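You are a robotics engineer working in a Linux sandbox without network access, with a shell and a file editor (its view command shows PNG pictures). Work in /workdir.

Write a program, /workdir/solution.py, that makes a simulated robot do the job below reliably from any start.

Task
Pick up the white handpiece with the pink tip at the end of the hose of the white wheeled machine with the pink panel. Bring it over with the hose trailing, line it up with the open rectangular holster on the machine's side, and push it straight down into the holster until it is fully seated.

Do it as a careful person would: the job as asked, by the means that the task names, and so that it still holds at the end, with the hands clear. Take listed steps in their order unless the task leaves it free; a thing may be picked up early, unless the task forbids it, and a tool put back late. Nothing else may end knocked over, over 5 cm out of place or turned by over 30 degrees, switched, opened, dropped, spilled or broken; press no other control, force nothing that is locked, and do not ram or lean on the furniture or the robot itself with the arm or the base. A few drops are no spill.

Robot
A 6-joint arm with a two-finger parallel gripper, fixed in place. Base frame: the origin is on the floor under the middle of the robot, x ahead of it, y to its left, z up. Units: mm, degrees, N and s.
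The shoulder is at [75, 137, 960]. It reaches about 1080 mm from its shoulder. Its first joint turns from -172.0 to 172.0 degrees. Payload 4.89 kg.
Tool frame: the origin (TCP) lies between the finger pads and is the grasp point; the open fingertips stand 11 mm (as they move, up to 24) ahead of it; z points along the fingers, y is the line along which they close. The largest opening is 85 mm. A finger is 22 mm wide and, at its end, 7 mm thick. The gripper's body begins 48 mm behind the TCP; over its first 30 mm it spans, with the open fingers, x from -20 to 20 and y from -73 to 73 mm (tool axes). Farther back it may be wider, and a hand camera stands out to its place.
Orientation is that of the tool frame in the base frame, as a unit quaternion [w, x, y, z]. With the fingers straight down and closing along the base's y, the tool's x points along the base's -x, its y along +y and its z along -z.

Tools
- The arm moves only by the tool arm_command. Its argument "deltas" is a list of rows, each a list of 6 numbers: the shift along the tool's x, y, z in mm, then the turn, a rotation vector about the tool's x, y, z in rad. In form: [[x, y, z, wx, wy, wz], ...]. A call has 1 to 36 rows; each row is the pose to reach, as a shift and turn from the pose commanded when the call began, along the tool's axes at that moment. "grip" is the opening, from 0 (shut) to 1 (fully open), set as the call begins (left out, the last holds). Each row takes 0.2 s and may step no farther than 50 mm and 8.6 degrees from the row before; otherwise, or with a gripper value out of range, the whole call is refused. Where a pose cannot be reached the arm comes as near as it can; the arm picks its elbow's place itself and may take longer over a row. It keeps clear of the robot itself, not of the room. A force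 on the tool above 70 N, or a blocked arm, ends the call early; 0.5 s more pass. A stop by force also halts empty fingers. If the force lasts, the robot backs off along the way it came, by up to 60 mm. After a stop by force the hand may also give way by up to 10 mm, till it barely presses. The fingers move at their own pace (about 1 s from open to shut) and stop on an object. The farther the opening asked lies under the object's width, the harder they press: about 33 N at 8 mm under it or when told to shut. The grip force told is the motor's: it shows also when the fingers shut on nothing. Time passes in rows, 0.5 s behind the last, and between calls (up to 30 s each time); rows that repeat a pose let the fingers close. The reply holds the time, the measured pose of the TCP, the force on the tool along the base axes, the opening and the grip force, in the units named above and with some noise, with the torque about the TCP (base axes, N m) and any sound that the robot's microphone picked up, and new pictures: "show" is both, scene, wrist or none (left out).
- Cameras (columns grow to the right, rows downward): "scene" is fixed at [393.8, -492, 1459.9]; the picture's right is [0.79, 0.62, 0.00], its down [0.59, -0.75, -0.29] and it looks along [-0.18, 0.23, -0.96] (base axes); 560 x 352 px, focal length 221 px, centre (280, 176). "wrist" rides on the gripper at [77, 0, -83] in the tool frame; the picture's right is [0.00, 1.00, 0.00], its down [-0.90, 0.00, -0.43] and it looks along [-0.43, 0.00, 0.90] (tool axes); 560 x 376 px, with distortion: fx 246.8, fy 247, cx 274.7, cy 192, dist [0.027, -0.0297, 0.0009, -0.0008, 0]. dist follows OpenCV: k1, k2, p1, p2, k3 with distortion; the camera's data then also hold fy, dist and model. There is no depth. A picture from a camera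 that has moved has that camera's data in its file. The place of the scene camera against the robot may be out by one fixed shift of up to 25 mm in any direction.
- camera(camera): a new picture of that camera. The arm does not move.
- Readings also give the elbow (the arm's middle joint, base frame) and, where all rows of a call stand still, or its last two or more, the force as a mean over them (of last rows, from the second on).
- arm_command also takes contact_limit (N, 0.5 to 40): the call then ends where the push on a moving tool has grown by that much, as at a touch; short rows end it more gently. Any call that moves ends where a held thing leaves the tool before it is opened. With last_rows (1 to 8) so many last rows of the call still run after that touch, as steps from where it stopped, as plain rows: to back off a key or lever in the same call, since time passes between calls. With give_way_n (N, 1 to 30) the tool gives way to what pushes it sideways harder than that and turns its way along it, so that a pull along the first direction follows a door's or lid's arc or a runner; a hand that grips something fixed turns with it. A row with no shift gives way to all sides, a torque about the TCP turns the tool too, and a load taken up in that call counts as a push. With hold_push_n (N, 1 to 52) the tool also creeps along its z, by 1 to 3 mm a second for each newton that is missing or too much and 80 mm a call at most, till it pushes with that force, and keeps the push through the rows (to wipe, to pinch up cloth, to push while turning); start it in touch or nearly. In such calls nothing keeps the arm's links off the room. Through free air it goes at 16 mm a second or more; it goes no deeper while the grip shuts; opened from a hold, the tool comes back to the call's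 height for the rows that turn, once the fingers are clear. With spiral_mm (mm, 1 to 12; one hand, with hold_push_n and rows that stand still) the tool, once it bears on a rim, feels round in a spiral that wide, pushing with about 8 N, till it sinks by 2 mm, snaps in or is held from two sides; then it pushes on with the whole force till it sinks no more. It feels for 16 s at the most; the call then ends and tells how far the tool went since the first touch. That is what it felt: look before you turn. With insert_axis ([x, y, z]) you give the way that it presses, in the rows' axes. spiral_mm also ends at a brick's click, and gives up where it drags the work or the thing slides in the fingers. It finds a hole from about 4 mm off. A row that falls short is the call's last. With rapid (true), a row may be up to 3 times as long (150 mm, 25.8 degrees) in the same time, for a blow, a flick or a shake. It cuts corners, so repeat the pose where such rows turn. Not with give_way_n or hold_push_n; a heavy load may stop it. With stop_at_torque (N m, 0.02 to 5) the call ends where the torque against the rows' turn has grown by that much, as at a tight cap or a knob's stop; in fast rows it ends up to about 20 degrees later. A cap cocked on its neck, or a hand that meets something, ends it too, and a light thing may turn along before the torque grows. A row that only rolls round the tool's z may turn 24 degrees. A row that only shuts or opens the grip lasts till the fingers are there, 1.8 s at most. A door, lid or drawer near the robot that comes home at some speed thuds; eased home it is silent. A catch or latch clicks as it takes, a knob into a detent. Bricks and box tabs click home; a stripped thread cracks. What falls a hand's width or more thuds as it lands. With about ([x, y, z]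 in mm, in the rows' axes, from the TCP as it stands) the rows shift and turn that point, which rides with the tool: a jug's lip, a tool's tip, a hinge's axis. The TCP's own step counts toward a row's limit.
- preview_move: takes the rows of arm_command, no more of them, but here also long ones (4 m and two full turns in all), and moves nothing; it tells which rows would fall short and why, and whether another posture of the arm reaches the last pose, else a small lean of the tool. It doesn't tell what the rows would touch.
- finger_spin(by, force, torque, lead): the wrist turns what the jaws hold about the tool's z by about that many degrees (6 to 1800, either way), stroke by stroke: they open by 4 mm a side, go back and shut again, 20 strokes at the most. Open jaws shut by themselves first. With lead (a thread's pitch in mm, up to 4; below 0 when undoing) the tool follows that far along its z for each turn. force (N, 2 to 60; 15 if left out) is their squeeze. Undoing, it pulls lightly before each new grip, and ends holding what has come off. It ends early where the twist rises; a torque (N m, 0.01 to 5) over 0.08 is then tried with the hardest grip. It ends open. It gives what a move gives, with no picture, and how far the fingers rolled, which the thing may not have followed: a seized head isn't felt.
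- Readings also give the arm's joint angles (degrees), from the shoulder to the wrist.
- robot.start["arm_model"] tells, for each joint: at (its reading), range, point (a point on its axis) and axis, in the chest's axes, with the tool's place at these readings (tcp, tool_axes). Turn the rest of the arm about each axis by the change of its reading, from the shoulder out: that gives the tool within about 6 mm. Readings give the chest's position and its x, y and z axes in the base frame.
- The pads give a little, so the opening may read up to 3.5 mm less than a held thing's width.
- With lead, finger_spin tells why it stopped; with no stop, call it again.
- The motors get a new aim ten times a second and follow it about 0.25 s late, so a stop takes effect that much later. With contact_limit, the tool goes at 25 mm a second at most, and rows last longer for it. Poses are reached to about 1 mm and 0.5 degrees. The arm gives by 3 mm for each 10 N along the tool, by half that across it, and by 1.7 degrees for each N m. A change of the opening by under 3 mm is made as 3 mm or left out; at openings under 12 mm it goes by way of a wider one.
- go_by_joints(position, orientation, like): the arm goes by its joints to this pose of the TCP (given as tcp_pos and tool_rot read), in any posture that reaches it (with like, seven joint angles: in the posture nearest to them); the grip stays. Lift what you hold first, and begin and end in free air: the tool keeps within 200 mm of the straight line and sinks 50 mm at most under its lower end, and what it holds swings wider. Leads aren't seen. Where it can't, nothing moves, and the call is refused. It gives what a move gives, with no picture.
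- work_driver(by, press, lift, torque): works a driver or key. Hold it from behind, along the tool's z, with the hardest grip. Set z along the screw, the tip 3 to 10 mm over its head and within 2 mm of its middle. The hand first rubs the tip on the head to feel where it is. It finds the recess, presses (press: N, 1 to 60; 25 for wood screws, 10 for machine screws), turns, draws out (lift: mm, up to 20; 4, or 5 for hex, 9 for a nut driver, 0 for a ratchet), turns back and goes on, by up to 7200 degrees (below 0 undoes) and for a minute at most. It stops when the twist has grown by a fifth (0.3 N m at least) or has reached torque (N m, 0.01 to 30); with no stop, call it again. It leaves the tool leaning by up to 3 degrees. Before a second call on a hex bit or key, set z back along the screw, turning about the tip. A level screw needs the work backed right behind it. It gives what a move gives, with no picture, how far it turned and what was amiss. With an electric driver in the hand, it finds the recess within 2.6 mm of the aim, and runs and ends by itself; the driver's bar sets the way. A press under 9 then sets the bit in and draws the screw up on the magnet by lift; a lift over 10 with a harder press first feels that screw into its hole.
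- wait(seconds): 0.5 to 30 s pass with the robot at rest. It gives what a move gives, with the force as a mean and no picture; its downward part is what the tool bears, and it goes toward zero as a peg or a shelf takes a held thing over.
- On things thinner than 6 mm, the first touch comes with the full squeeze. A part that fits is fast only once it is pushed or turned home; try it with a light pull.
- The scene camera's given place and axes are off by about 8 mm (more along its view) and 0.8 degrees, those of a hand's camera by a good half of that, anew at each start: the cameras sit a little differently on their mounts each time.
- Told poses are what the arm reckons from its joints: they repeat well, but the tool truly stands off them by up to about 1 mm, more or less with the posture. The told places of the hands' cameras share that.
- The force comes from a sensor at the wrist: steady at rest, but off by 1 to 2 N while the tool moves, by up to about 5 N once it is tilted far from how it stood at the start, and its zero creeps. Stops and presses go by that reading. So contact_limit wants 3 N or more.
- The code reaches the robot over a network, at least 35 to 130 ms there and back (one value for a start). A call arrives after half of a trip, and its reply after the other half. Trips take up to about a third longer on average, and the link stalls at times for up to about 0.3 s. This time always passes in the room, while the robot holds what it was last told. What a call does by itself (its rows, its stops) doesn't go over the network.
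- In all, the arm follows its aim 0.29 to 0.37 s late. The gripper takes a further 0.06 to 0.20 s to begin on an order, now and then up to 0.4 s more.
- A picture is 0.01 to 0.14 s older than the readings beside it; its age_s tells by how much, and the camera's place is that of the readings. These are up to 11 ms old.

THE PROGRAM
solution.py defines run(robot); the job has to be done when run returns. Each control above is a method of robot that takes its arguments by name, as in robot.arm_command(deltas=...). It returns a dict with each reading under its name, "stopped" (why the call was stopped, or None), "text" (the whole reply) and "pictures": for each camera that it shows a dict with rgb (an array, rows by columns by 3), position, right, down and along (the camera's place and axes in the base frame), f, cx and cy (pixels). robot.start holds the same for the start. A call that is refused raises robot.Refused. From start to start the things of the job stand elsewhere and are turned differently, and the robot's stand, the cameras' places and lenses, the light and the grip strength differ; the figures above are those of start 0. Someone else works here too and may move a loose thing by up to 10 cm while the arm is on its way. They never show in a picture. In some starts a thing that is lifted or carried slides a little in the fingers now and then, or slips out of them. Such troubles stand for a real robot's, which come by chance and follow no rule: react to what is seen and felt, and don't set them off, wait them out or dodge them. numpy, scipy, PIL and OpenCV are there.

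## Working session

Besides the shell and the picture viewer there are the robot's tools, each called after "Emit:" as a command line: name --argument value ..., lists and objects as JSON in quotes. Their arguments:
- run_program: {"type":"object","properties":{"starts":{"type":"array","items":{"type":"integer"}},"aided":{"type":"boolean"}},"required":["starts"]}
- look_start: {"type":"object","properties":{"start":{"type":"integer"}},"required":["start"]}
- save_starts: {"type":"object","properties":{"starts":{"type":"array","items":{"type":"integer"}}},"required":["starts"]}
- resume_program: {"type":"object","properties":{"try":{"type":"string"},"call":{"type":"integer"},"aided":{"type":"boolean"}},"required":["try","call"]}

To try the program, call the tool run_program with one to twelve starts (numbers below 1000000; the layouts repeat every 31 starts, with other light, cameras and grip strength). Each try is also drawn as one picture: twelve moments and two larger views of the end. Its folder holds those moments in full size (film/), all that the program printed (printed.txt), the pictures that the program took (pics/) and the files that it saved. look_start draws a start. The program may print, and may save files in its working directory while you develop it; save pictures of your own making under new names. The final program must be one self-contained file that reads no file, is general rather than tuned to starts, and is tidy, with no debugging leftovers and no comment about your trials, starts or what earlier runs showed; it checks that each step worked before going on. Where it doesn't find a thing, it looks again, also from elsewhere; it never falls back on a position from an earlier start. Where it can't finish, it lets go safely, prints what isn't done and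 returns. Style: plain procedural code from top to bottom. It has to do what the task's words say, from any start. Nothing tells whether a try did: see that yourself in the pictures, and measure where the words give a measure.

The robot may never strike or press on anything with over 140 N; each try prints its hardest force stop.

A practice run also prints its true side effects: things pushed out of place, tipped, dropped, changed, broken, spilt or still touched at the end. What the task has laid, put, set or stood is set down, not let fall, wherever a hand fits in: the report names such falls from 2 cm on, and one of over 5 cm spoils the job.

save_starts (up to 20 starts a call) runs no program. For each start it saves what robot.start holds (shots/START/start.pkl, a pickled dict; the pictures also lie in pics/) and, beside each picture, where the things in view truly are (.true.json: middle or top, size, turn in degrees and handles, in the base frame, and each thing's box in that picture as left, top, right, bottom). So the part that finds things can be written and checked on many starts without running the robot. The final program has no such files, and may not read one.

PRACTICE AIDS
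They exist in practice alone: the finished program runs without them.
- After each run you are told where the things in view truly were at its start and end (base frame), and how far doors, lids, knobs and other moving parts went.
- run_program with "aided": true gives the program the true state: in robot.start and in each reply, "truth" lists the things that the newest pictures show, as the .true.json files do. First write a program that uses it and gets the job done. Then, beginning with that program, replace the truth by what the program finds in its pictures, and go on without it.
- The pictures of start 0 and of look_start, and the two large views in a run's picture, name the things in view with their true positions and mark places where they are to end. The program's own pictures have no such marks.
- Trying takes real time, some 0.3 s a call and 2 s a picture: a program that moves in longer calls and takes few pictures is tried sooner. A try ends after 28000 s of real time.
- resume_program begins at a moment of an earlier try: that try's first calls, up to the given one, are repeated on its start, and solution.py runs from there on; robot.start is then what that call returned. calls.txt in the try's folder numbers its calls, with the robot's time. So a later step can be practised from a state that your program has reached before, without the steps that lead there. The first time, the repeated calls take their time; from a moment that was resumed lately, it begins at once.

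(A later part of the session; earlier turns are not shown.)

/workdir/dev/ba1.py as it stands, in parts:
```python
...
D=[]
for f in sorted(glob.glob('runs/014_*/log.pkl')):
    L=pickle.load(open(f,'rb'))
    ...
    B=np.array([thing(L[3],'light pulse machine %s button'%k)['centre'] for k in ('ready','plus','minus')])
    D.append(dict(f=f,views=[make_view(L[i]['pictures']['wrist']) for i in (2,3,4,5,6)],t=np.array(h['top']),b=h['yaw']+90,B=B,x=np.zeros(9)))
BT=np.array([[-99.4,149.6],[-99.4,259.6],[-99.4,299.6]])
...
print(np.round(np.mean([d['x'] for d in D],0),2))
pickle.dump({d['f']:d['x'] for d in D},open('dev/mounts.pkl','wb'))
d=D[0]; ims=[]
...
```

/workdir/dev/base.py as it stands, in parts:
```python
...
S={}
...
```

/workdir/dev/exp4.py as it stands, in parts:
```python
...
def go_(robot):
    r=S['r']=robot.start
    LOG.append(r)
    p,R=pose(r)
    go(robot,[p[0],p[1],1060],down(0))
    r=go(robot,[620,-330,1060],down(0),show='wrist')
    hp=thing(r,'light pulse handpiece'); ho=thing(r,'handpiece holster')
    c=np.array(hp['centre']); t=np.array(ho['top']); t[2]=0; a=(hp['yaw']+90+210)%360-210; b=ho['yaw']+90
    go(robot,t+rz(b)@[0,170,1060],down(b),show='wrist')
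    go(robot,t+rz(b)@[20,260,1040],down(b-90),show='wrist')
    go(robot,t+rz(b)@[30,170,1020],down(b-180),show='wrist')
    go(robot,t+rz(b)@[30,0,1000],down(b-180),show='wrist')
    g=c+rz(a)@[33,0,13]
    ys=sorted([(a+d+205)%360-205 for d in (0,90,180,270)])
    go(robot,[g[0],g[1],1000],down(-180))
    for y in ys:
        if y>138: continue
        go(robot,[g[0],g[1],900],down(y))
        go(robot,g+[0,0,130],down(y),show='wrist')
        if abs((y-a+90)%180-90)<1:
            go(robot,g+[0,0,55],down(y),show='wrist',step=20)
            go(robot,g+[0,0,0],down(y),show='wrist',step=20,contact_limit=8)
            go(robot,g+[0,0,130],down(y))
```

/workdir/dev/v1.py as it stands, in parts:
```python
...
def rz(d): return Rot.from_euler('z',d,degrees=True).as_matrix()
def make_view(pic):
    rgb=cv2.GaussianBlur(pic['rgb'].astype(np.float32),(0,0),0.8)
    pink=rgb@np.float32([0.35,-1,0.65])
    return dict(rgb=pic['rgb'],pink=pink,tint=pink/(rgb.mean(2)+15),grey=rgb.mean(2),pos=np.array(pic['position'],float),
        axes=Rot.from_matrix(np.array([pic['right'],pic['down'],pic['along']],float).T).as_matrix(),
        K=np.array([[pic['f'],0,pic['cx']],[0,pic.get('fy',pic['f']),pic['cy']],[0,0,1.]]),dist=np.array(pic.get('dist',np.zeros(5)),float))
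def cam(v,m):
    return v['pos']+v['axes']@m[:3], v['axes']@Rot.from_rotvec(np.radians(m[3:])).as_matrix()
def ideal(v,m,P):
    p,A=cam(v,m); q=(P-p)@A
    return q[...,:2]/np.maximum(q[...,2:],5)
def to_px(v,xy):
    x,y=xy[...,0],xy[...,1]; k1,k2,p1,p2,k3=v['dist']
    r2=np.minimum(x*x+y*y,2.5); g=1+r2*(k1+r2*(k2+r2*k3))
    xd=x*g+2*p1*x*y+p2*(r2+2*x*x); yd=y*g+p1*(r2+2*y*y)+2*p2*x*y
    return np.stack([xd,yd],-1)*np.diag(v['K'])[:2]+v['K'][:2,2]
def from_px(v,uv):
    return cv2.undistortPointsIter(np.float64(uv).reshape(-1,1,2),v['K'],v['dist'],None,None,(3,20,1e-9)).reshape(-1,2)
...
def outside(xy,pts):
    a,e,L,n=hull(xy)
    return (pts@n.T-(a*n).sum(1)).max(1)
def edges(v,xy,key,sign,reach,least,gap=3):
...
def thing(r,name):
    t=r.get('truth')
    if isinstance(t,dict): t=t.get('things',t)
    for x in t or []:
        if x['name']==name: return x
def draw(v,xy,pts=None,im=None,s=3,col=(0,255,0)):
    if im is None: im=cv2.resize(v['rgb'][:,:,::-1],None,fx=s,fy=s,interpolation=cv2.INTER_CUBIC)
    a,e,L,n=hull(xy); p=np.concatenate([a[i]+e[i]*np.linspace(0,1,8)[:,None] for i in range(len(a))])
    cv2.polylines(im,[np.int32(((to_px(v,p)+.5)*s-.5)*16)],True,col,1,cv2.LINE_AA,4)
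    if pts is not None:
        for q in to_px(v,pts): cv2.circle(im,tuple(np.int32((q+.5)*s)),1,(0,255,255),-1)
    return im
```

View /workdir/dev/a.png

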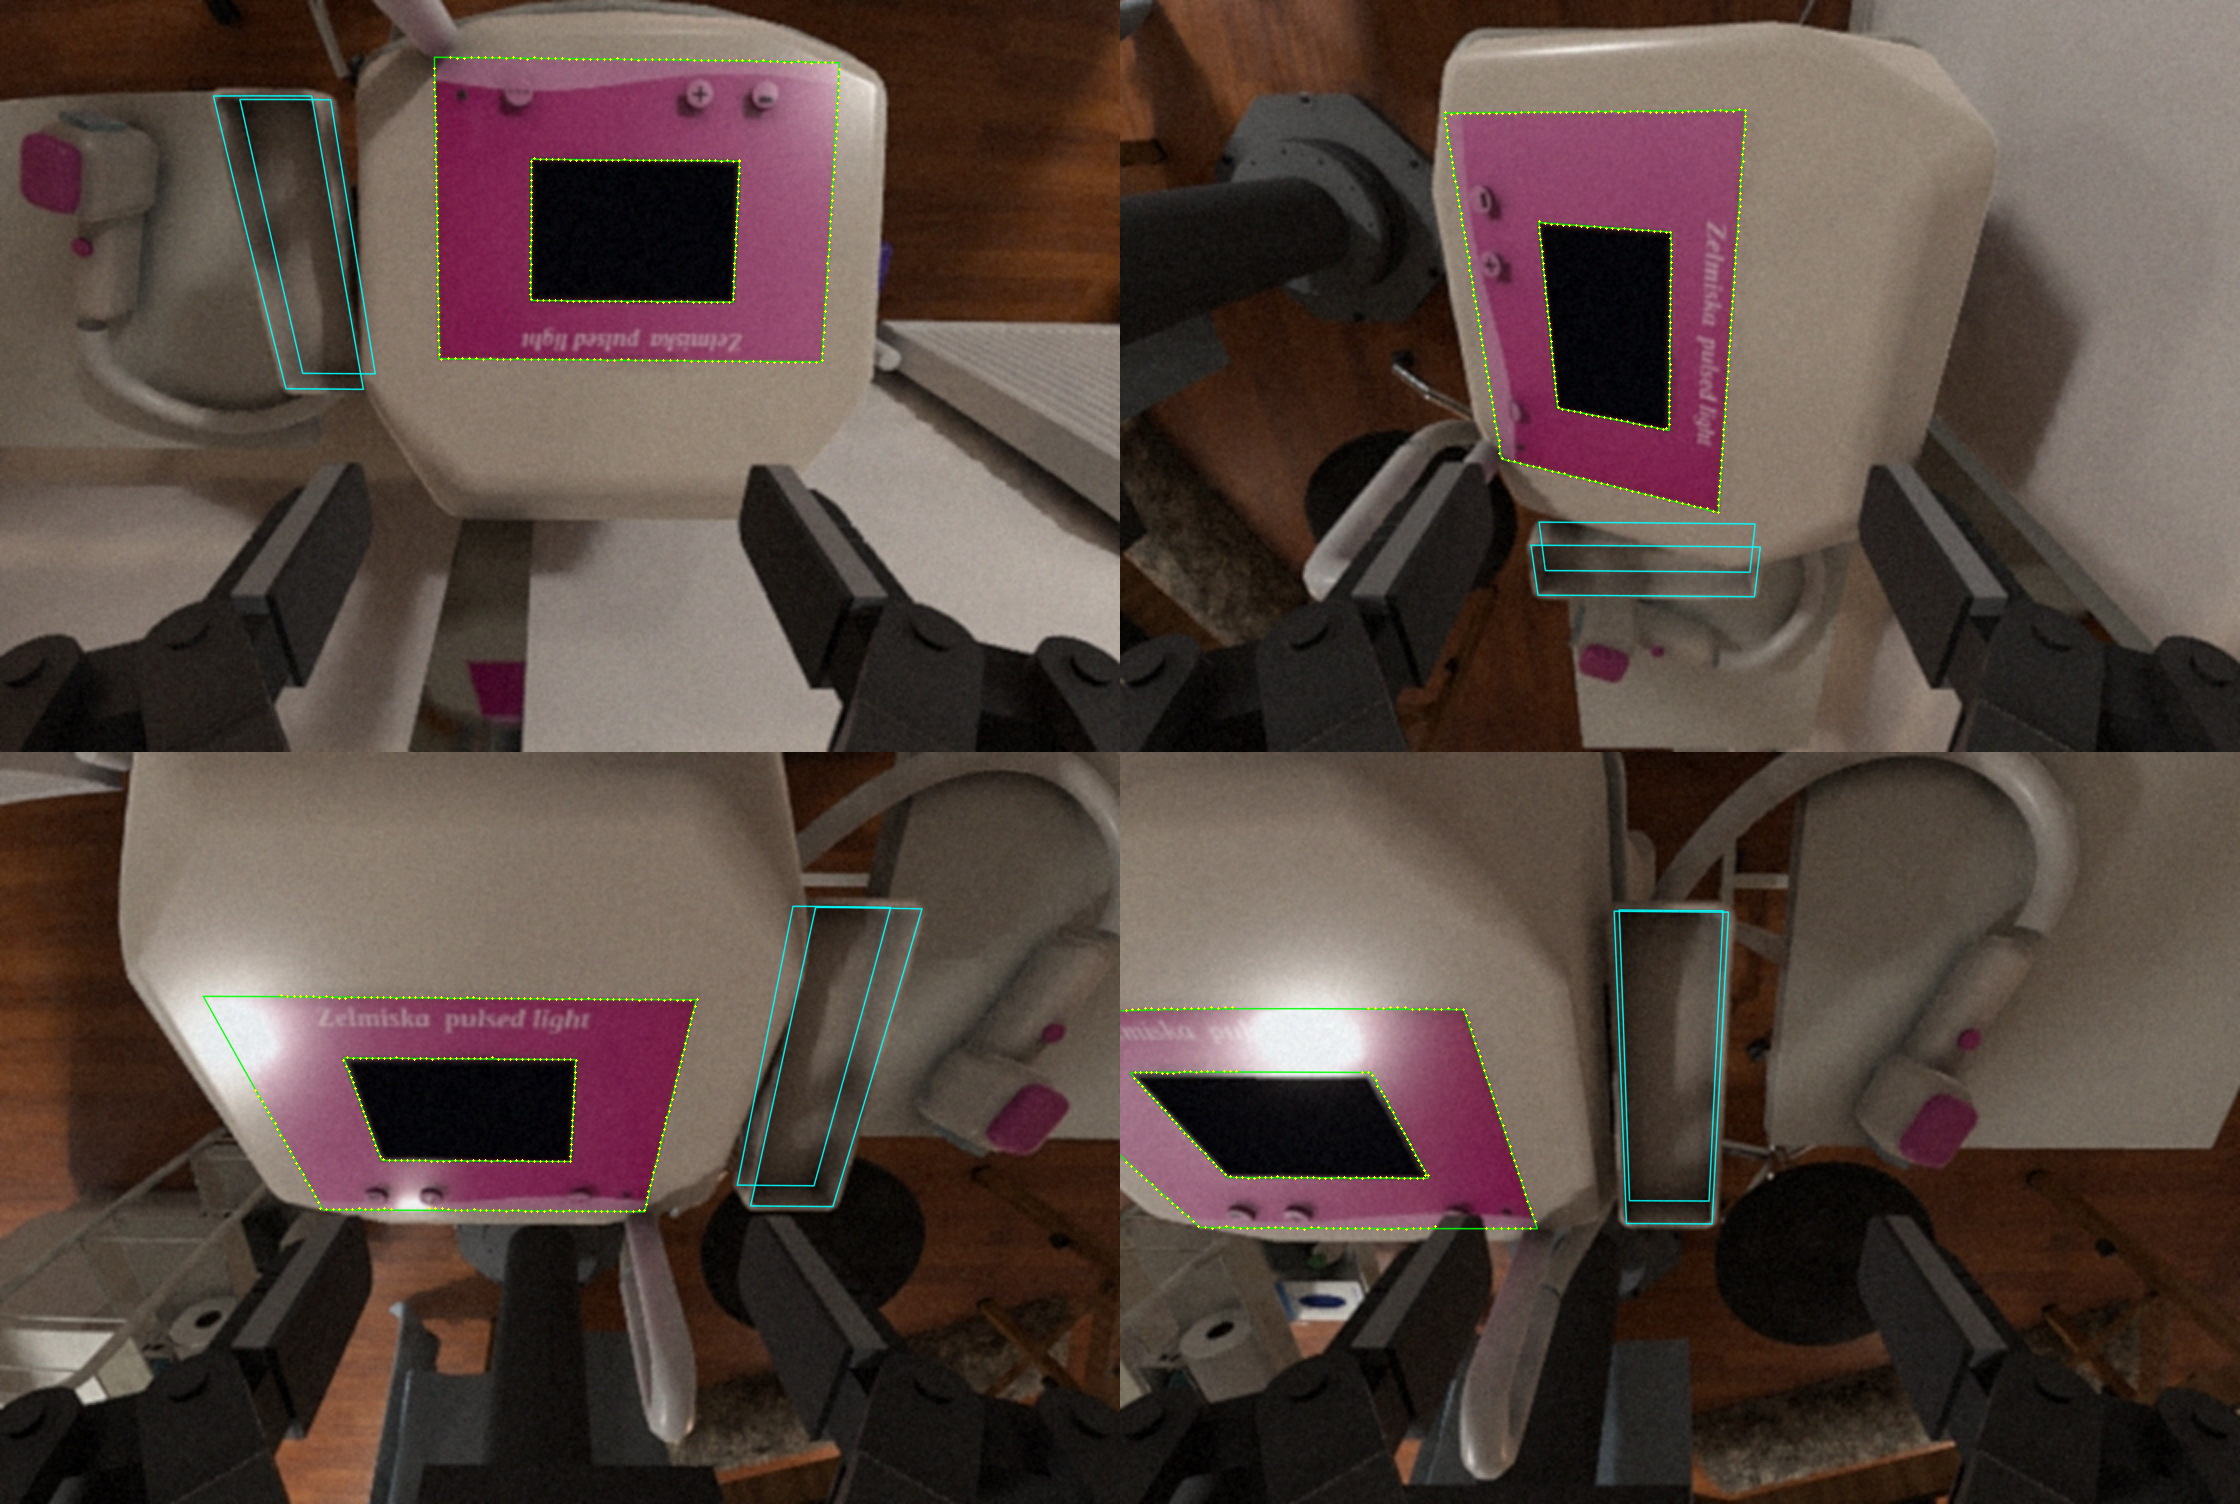

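```bash
cd /workdir; cat > dev/ba2.py <<'EOF'
import sys; sys.path.insert(0,'dev')
from v1 import *
from scipy.sparse import lil_matrix
from scipy.optimize._numdiff import approx_derivative, group_columns
KEY=sys.argv[1]; LEAST=dict(pink=5,tint=.08)[KEY]
def rbox(u,a,b,r,w):
    t=np.radians([0,30,60,90])
    return np.array([[u+sx*(a-r+r*np.cos(k)),sy*(b-r+r*np.sin(k)),w] for k in t for sx in(1,-1) for sy in(1,-1)])
def geom(g):
    u,a,b,r,w0,w1,w2,ins,tu,tr,t0,t1=g
    cap=np.concatenate([rbox(u,a,b,r,w0)]+[rbox(u,a-ins*(1-np.cos(k)),b-ins*(1-np.cos(k)),r-ins*(1-np.cos(k)),w1+(w2-w1)*np.sin(k)) for k in np.radians([0,30,60,90])])
    t=np.arange(16)*np.pi/8
    return cap,np.array([[tu+tr*np.cos(k),tr*np.sin(k),w] for k in t for w in (t0,t1)])
g=np.array([46,27,20,10,84,92,100,8,-17,7.5,53,58.]); g0=g.copy(); NG=len(g)
M=pickle.load(open('dev/mounts.pkl','rb'))
D=[]
for f in sorted(glob.glob('runs/014_*/log.pkl')):
    L=pickle.load(open(f,'rb'))
    h=thing(L[2],'light pulse handpiece')
    D.append(dict(f=f,views=[make_view(r['pictures']['wrist']) for i,r in enumerate(L) if (i in (2,6) or i>7) and r.get('pictures')],t=np.array(h['centre'])-[0,0,50],b=h['yaw']+90,m=M[f][:6],x=np.zeros(9)))
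def world(d,x,P): return d['t']+[x[6],x[7],0]+P@rz(d['b']+x[8]).T
def res_one(d,x,g):
    parts=geom(g); out=[]
    for v,obs in zip(d['views'],d['obs']):
        for P,pts in zip(parts,obs):
            if len(pts): 
                e=outside(ideal(v,d['m']+x[:6],world(d,x,P)),pts)*247
                out.append(np.sign(e)*np.sqrt(np.log1p((e/.7)**2))*.7)
    out.append(x/[.3,.3,.3,.05,.05,.05,.5,.5,.35]*1.5)
    out.append((g-g0)*.05)
    return np.concatenate(out)
def measure(d,g,reach):
    parts=geom(g); x=d['x']
    d['obs']=[[edges(v,ideal(v,d['m']+x[:6],world(d,x,P)),KEY,1,reach*np.clip(200/np.linalg.norm(v['pos']-d['t']),.7,1.5),LEAST)[0] for P in parts] for v in d['views']]
for reach in (8,5,3):
    for d in D: measure(d,g,reach)
    def res(z): return np.concatenate([res_one(d,z[NG+9*i:NG+9+9*i],z[:NG]) for i,d in enumerate(D)])
    z=np.r_[g,np.concatenate([d['x'] for d in D])]
    ns=[len(res_one(d,d['x'],g)) for d in D]; S=lil_matrix((sum(ns),len(z))); k=0
    for i,n in enumerate(ns): S[k:k+n,:NG]=1; S[k:k+n,NG+9*i:NG+9+9*i]=1; k+=n
    gr=group_columns(S)
    r=least_squares(res,z,jac=lambda z:approx_derivative(res,z,method='2-point',abs_step=1e-4,sparsity=(S,gr)).toarray(),x_scale='jac',max_nfev=25); z=r.x; g=z[:NG]
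    for i,d in enumerate(D): d['x']=z[NG+9*i:NG+9+9*i]
    print(np.round(g,2),np.sqrt(np.mean(r.fun**2)))
for d in D: print(d['f'],np.round(d['x'],2))
print(np.round(np.mean([d['x'] for d in D],0),2))
ims=[]
for d in (D[0],D[6]):
  for v,obs in list(zip(d['views'],d['obs']))[2:10]:
    im=None
    for P,pts in zip(geom(g),obs): im=draw(v,ideal(v,d['m']+d['x'][:6],world(d,d['x'],P)),pts,im,s=2)
    ims.append(im[130:,350:750])
cv2.imwrite('dev/a.png',np.vstack([np.hstack(ims[i:i+5]) for i in (0,5,10)]))
EOF
python3 dev/ba2.py pink | head -3; time python3 dev/ba2.py tint
```

```text
[ 48.32  27.15  19.29  11.57  87.38  92.76 104.68  18.62 -16.72   7.87
  58.34  60.16] 0.4679499166867374
[ 48.33  27.16  19.29  11.62  87.41  92.79 104.73  18.62 -16.72   7.86
[ 48.32  26.67  18.7   10.84  87.06  93.32 101.37  10.79 -16.51   7.77
  58.11  60.3 ] 0.5048159239234994
[ 48.3   26.61  18.68  10.78  86.81  93.46 101.42  11.   -16.52   7.77
  58.15  60.26] 0.5120098933436349
[ 48.31  26.62  18.69  10.86  86.85  93.41 101.51  11.16 -16.51   7.76
  58.12  60.29] 0.49766950175840335
runs/014_start31/log.pkl [-0.3   0.04 -0.19 -0.02  0.03  0.   -0.3  -0.4  -0.26]
runs/014_start32/log.pkl [-0.25 -0.26 -0.3  -0.03  0.05 -0.01  0.5  -0.18 -0.55]
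runs/014_start33/log.pkl [-0.32  0.17  0.23  0.01  0.02  0.03  0.36 -0.14  0.42]
runs/014_start35/log.pkl [-0.07  0.21 -0.46  0.02  0.    0.01  0.57 -0.01  0.31]
runs/014_start36/log.pkl [-0.69 -0.02  0.53  0.02  0.06  0.06  0.25  0.77  0.16]
runs/014_start41/log.pkl [-0.11  0.14  0.33  0.01 -0.    0.02 -0.25  0.07 -0.24]
runs/014_start42/log.pkl [-0.41  0.22 -0.11  0.02  0.03  0.03 -0.29 -0.04  0.11]
runs/014_start44/log.pkl [-0.69  0.07  0.06  0.02  0.07  0.08 -0.04 -0.3   0.36]
runs/014_start46/log.pkl [ 0.05 -0.03  0.25 -0.02 -0.   -0.02 -0.38 -0.55 -0.36]
runs/014_start49/log.pkl [-0.33  0.07 -0.02  0.01  0.04  0.04 -0.17 -0.1  -0.26]
[-0.31  0.06  0.03  0.    0.03  0.02  0.03 -0.09 -0.03]
real	0m46.266s
user	0m57.005s
sys	0m0.524s
```

View /workdir/dev/a.png

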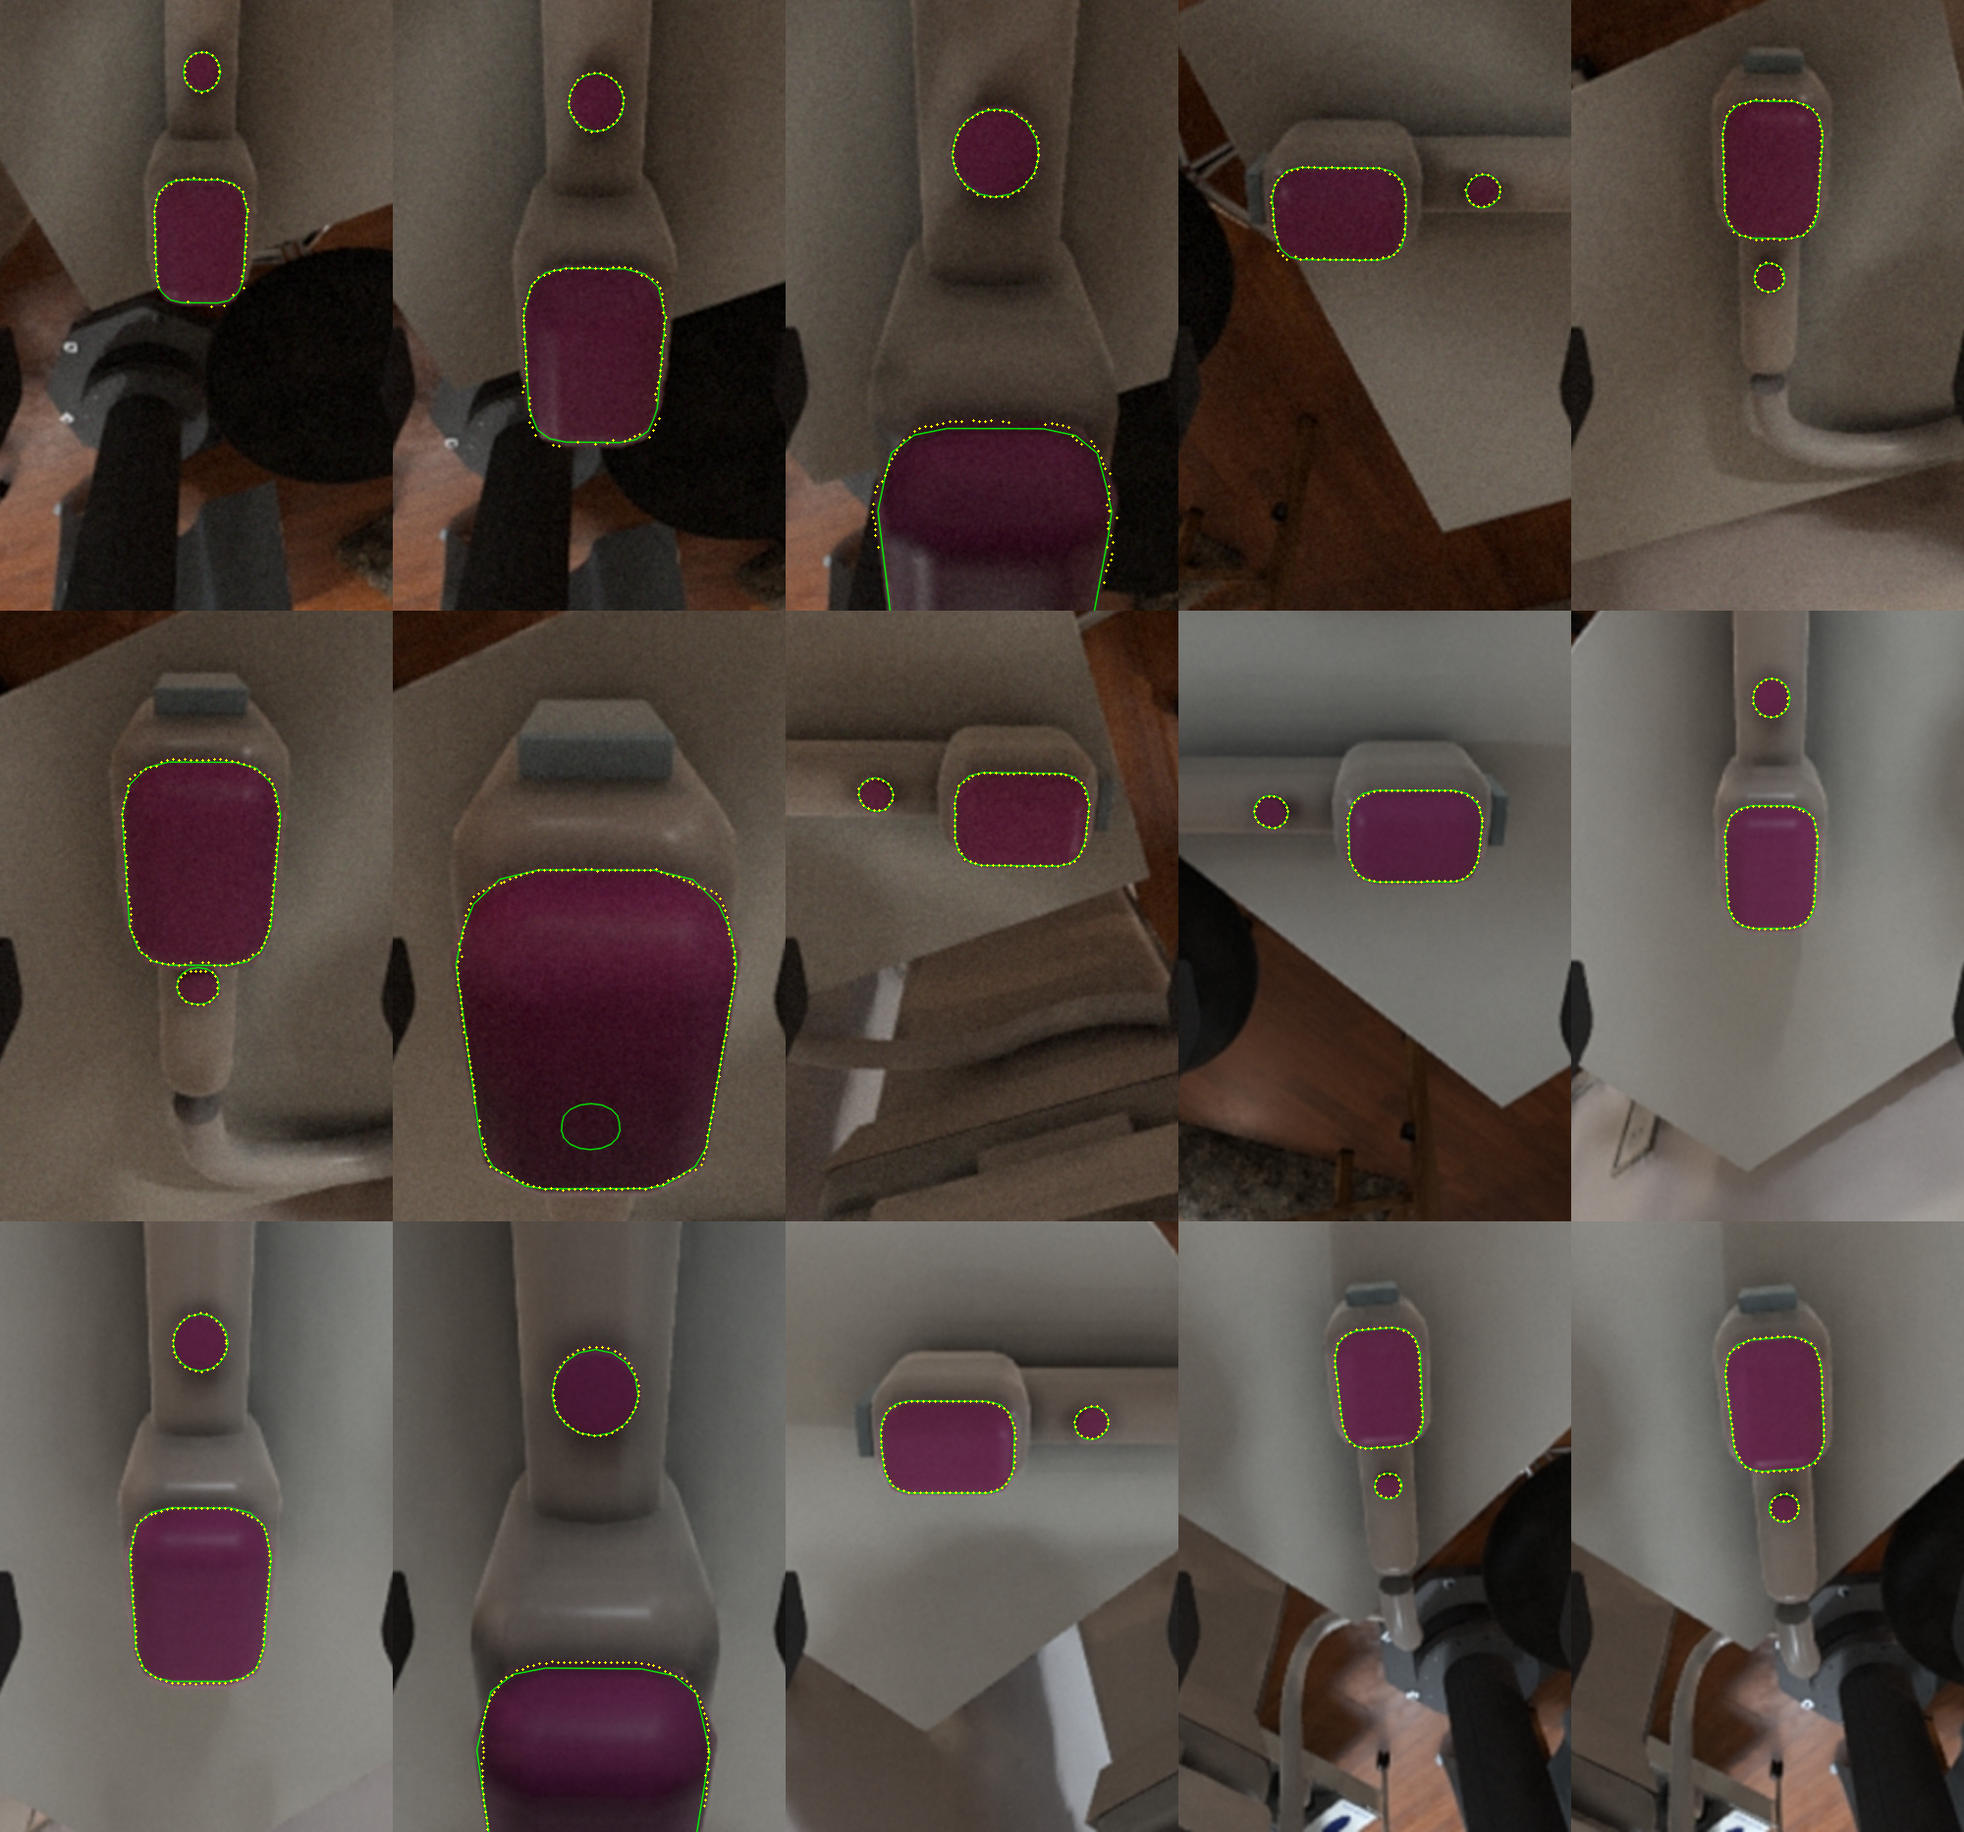

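```bash
cd /workdir; python3 - <<'EOF'
import sys; sys.path.insert(0,'dev')
from v1 import *
M=pickle.load(open('dev/mounts.pkl','rb')); f='runs/014_start31/log.pkl'; m=M[f][:6]
L=pickle.load(open(f,'rb'))
A=np.zeros((3,3));b=np.zeros(3)
for i,uv in ((5,(334,338)),(6,(183,355)),(4,(98,290))):
    v=make_view(L[i]['pictures']['wrist']); p,R=cam(v,m); d=R@np.r_[from_px(v,uv)[0],1]; d/=np.linalg.norm(d)
    Q=np.eye(3)-np.outer(d,d); A+=Q; b+=Q@p
print('mast top',np.linalg.solve(A,b)-[674,-191,0])
# rectified hose views from over-grasp pictures
seen=set(); ims=[]
for f in sorted(glob.glob('runs/01[0-3]_*/log.pkl'))[::-1]+sorted(glob.glob('runs/00[89]_*/log.pkl')):
    s=int(f.split('start')[1].split('/')[0])
    if s in seen: continue
    L=pickle.load(open(f,'rb')); r=L[0]; h=thing(r,'light pulse handpiece')
    if not h: continue
    seen.add(s)
    v=make_view(r['pictures']['wrist']); t=np.array(h['centre'])-[0,0,50]; a=h['yaw']+90
    U,V=np.meshgrid(np.arange(150,-250,-1.),np.arange(200,-200,-1.),indexing='ij')
    P=t+np.stack([U,V,0*U+25],-1)@rz(a).T
    uv=np.float32(to_px(v,ideal(v,np.zeros(6),P)))
    im=cv2.remap(v['rgb'][:,:,::-1].copy(),uv[...,0],uv[...,1],cv2.INTER_CUBIC); im=np.clip(im*1.3,0,255).astype(np.uint8)
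    cv2.putText(im,'%d a=%d'%(s,a),(5,20),0,.6,(0,255,255),2); ims.append((a,im))
ims=[i for a,i in sorted(ims,key=lambda k:k[0])]
while len(ims)%5: ims.append(0*ims[0])
cv2.imwrite('dev/a.png',np.vstack([np.hstack(ims[i:i+5]) for i in range(0,len(ims),5)]))
EOF
```

```text
mast top [-184.51719217  101.69664626  911.52535983]
```

View /workdir/dev/a.png

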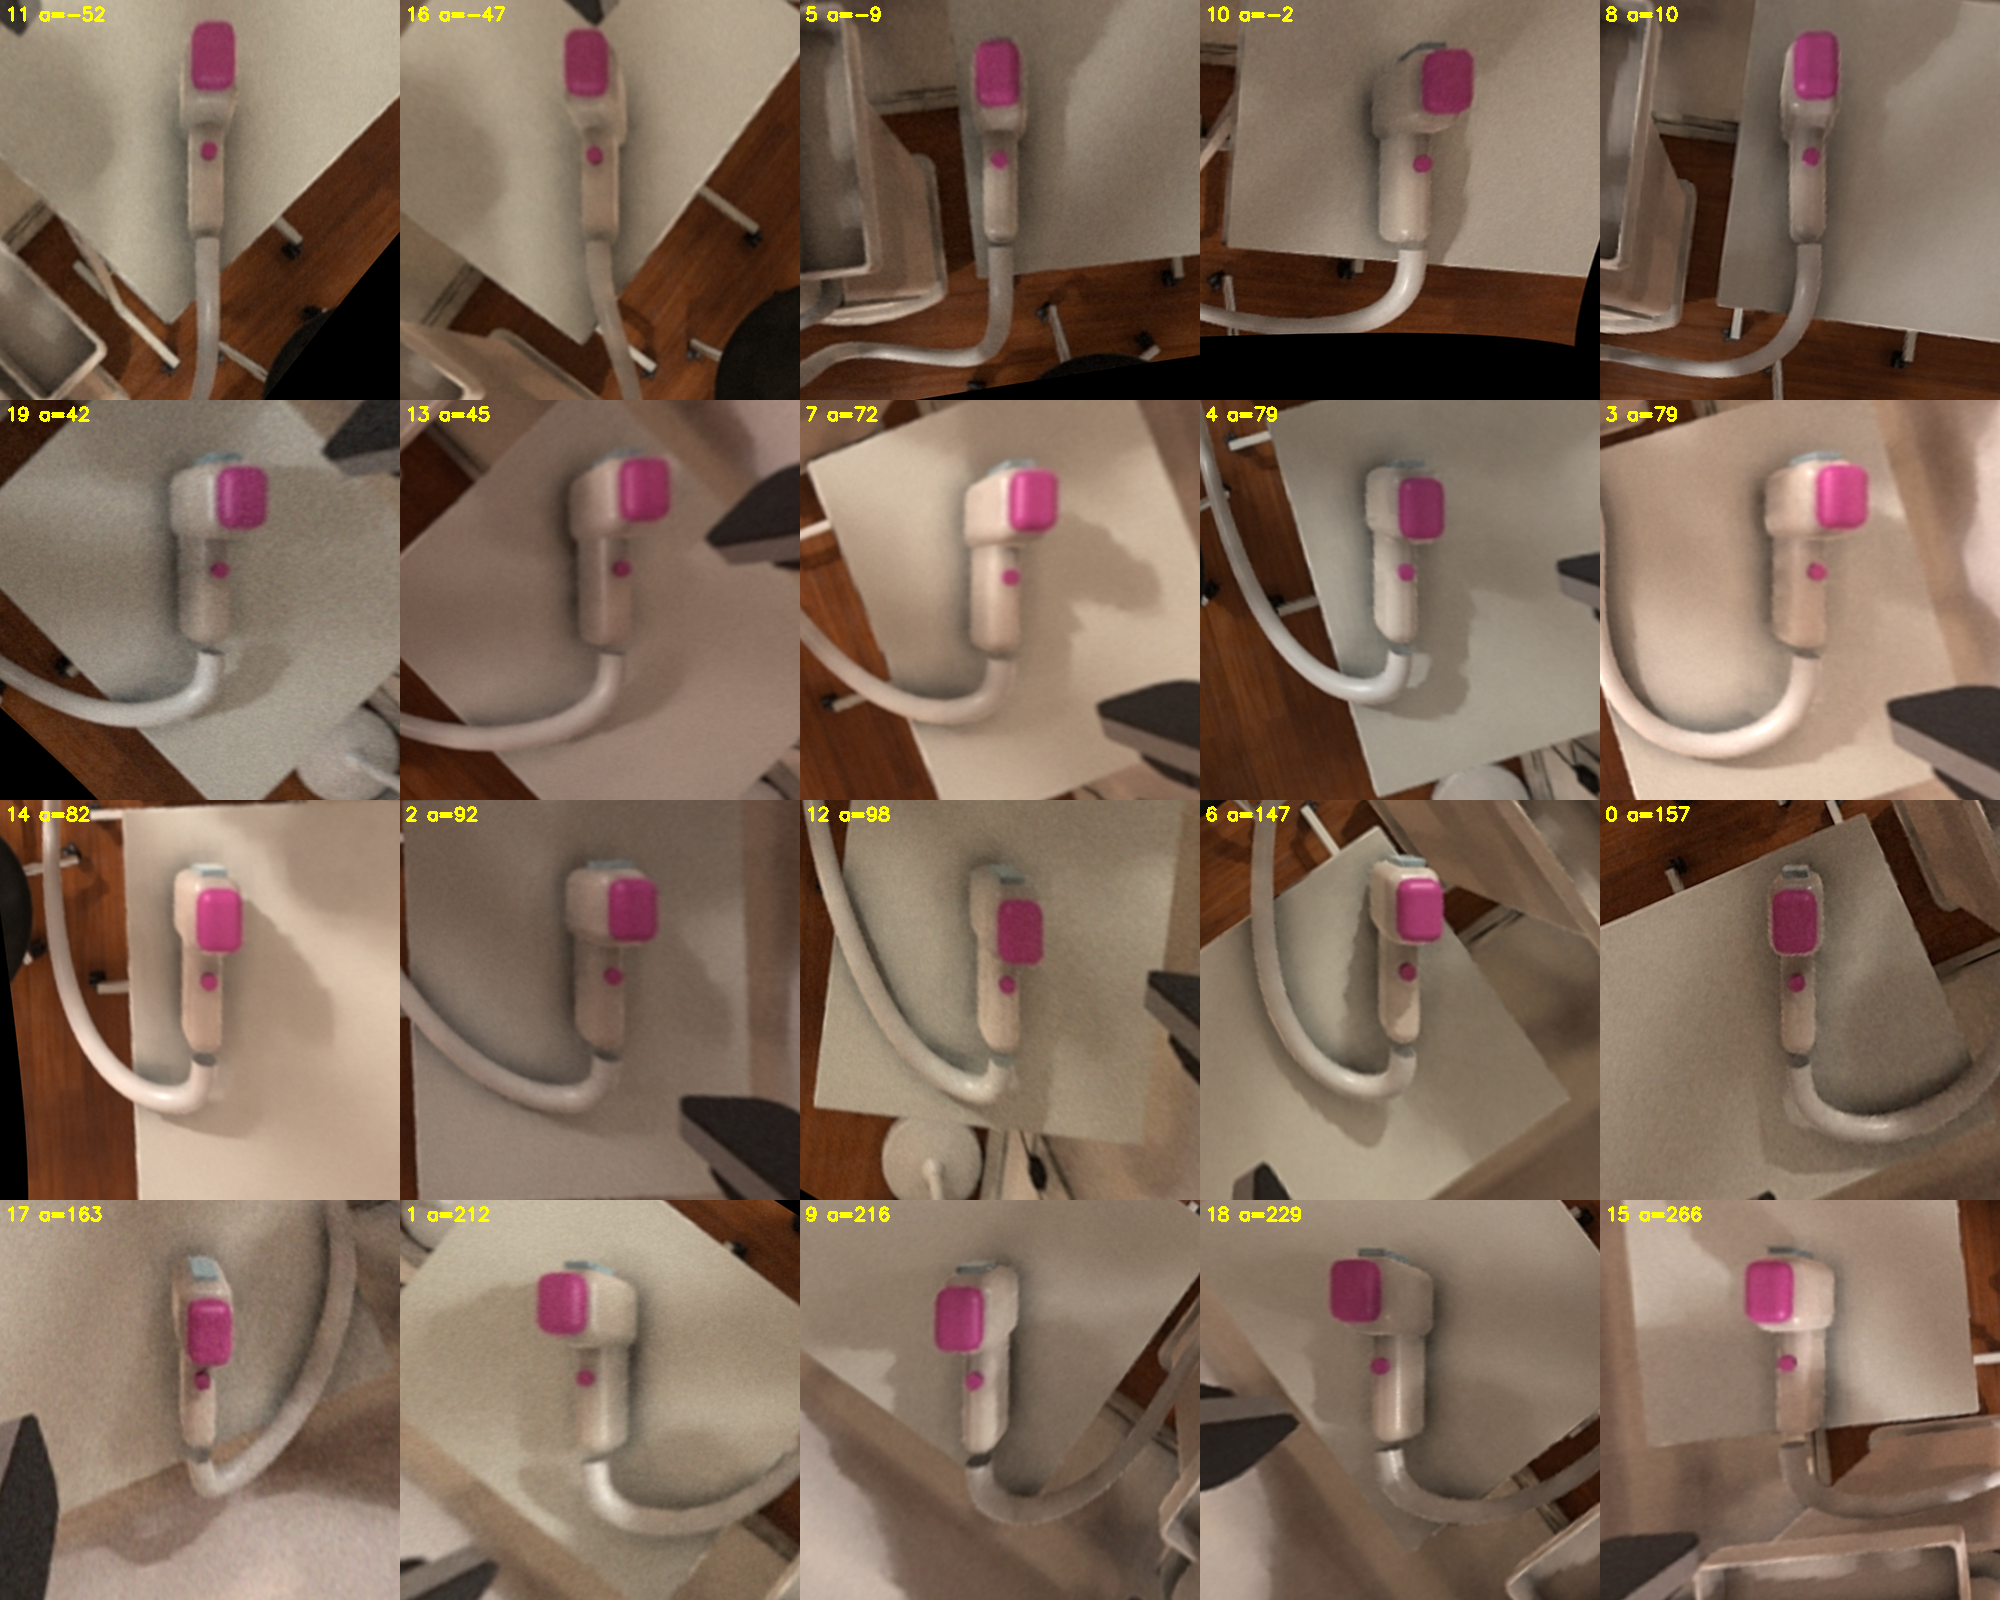

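```bash
cd /workdir; cat > dev/hose.py <<'EOF'
import sys; sys.path.insert(0,'dev')
from v1 import *
import itertools,time
def hose_score(v,m,t,a,side):
    shade=np.log(cv2.GaussianBlur(v['grey'],(0,0),0.8)+10)
    s=np.arange(0,240,4.)
    bend,ease,lead=np.array(list(itertools.product(np.radians(np.arange(90,200,8)),np.geomspace(15,130,14),np.arange(5,55,6)))).T[...,None]
    head=bend*(1-np.exp(-np.maximum(s-lead,0)/ease))
    u=-90-4*np.cumsum(np.cos(head),1); w=side*4*np.cumsum(np.sin(head),1); z=np.broadcast_to(15+26*np.exp(-s/90),u.shape)
    def at(off):
        P=np.stack([u+off*np.sin(head),w+side*off*np.cos(head),z],-1)
        uv=np.float32(to_px(v,ideal(v,m,t+P@rz(a).T)))
        return cv2.remap(shade,uv[...,0],uv[...,1],cv2.INTER_LINEAR,borderMode=cv2.BORDER_REPLICATE)
    rims=[np.abs(cv2.blur(at(k*13.5)-at(k*8.5),(7,1))) for k in (1,-1)]
    inner=np.abs(cv2.blur(at(2.5)-at(-2.5),(7,1)))
    sc=(np.sqrt(np.tanh(rims[0]/.15)*np.tanh(rims[1]/.15))-W*np.tanh(inner/.15))[:,8:].mean(1)
    return sc.max()
W=float(sys.argv[1])
out={}
for f in sorted(glob.glob('runs/00[89]_*/log.pkl')+glob.glob('runs/01[0-4]_*/log.pkl')):
    s=int(f.split('start')[1].split('/')[0])
    if s in out: continue
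    L=pickle.load(open(f,'rb')); L=[r for r in L if 'wrist' in r.get('pictures',{})]
    L=[L[1]]+L[6:] if '014' in f else L[:2]
    h=thing(L[0],'light pulse handpiece')
    t=np.array(h['centre'])-[0,0,50]; a=(h['yaw']+90+90)%360-90
    if a<30: continue
    true=1 if a<150 else -1
    o=[]
    for r in L:
        p=np.array(r['tcp_pos'])
        if p[2]<850: continue
        v=make_view(r['pictures']['wrist'])
        side=(np.degrees(np.arctan2(*(v['pos']-t)[1::-1]))-a+180)%360-180
        if p[2]<900 and abs(side)>30: continue
        o.append('%.2f/%.2f'%tuple(hose_score(v,np.zeros(6),t,a,k*true) for k in (1,-1)))
    out[s]=o; print(s,a,o)
EOF
python3 dev/hose.py 0 > /tmp/h0; python3 dev/hose.py 0.5 > /tmp/h1; paste /tmp/h0 /tmp/h1
```

```text
0 157.0 ['0.69/0.32']	0 157.0 ['0.60/0.19']
1 212.0 ['0.78/0.35']	1 212.0 ['0.72/0.24']
2 92.0 ['0.76/0.27']	2 92.0 ['0.69/0.18']
6 147.0 ['0.86/0.31']	6 147.0 ['0.69/0.24']
7 72.0 ['0.83/0.32']	7 72.0 ['0.73/0.25']
15 266.0 ['0.56/0.39']	15 266.0 ['0.49/0.31']
17 163.0 ['0.70/0.37']	17 163.0 ['0.61/0.26']
13 45.0 ['0.86/0.37']	13 45.0 ['0.77/0.26']
18 229.0 ['0.60/0.39']	18 229.0 ['0.53/0.22']
9 216.0 ['0.45/0.48']	9 216.0 ['0.37/0.33']
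12 98.0 ['0.77/0.33']	12 98.0 ['0.68/0.18']
14 82.0 ['0.94/0.32']	14 82.0 ['0.86/0.20']
19 42.0 ['0.95/0.36']	19 42.0 ['0.84/0.25']
3 79.0 ['0.75/0.27']	3 79.0 ['0.62/0.21']
4 79.0 ['0.93/0.31']	4 79.0 ['0.74/0.19']
31 157.0 ['0.72/0.34', '0.59/0.34']	31 157.0 ['0.61/0.21', '0.50/0.20']
32 212.0 ['0.84/0.39', '0.55/0.45']	32 212.0 ['0.75/0.28', '0.39/0.32']
33 92.0 ['0.77/0.26', '0.64/0.32']	33 92.0 ['0.69/0.16', '0.46/0.22']
35 79.0 ['0.95/0.42', '0.85/0.33']	35 79.0 ['0.85/0.29', '0.61/0.23']
44 45.0 ['0.82/0.38', '0.61/0.34']	44 45.0 ['0.71/0.26', '0.51/0.22']
46 266.0 ['0.49/0.40', '0.48/0.33']	46 266.0 ['0.41/0.25', '0.35/0.21']
49 229.0 ['0.65/0.45', '0.60/0.42']	49 229.0 ['0.55/0.25', '0.43/0.33']
```

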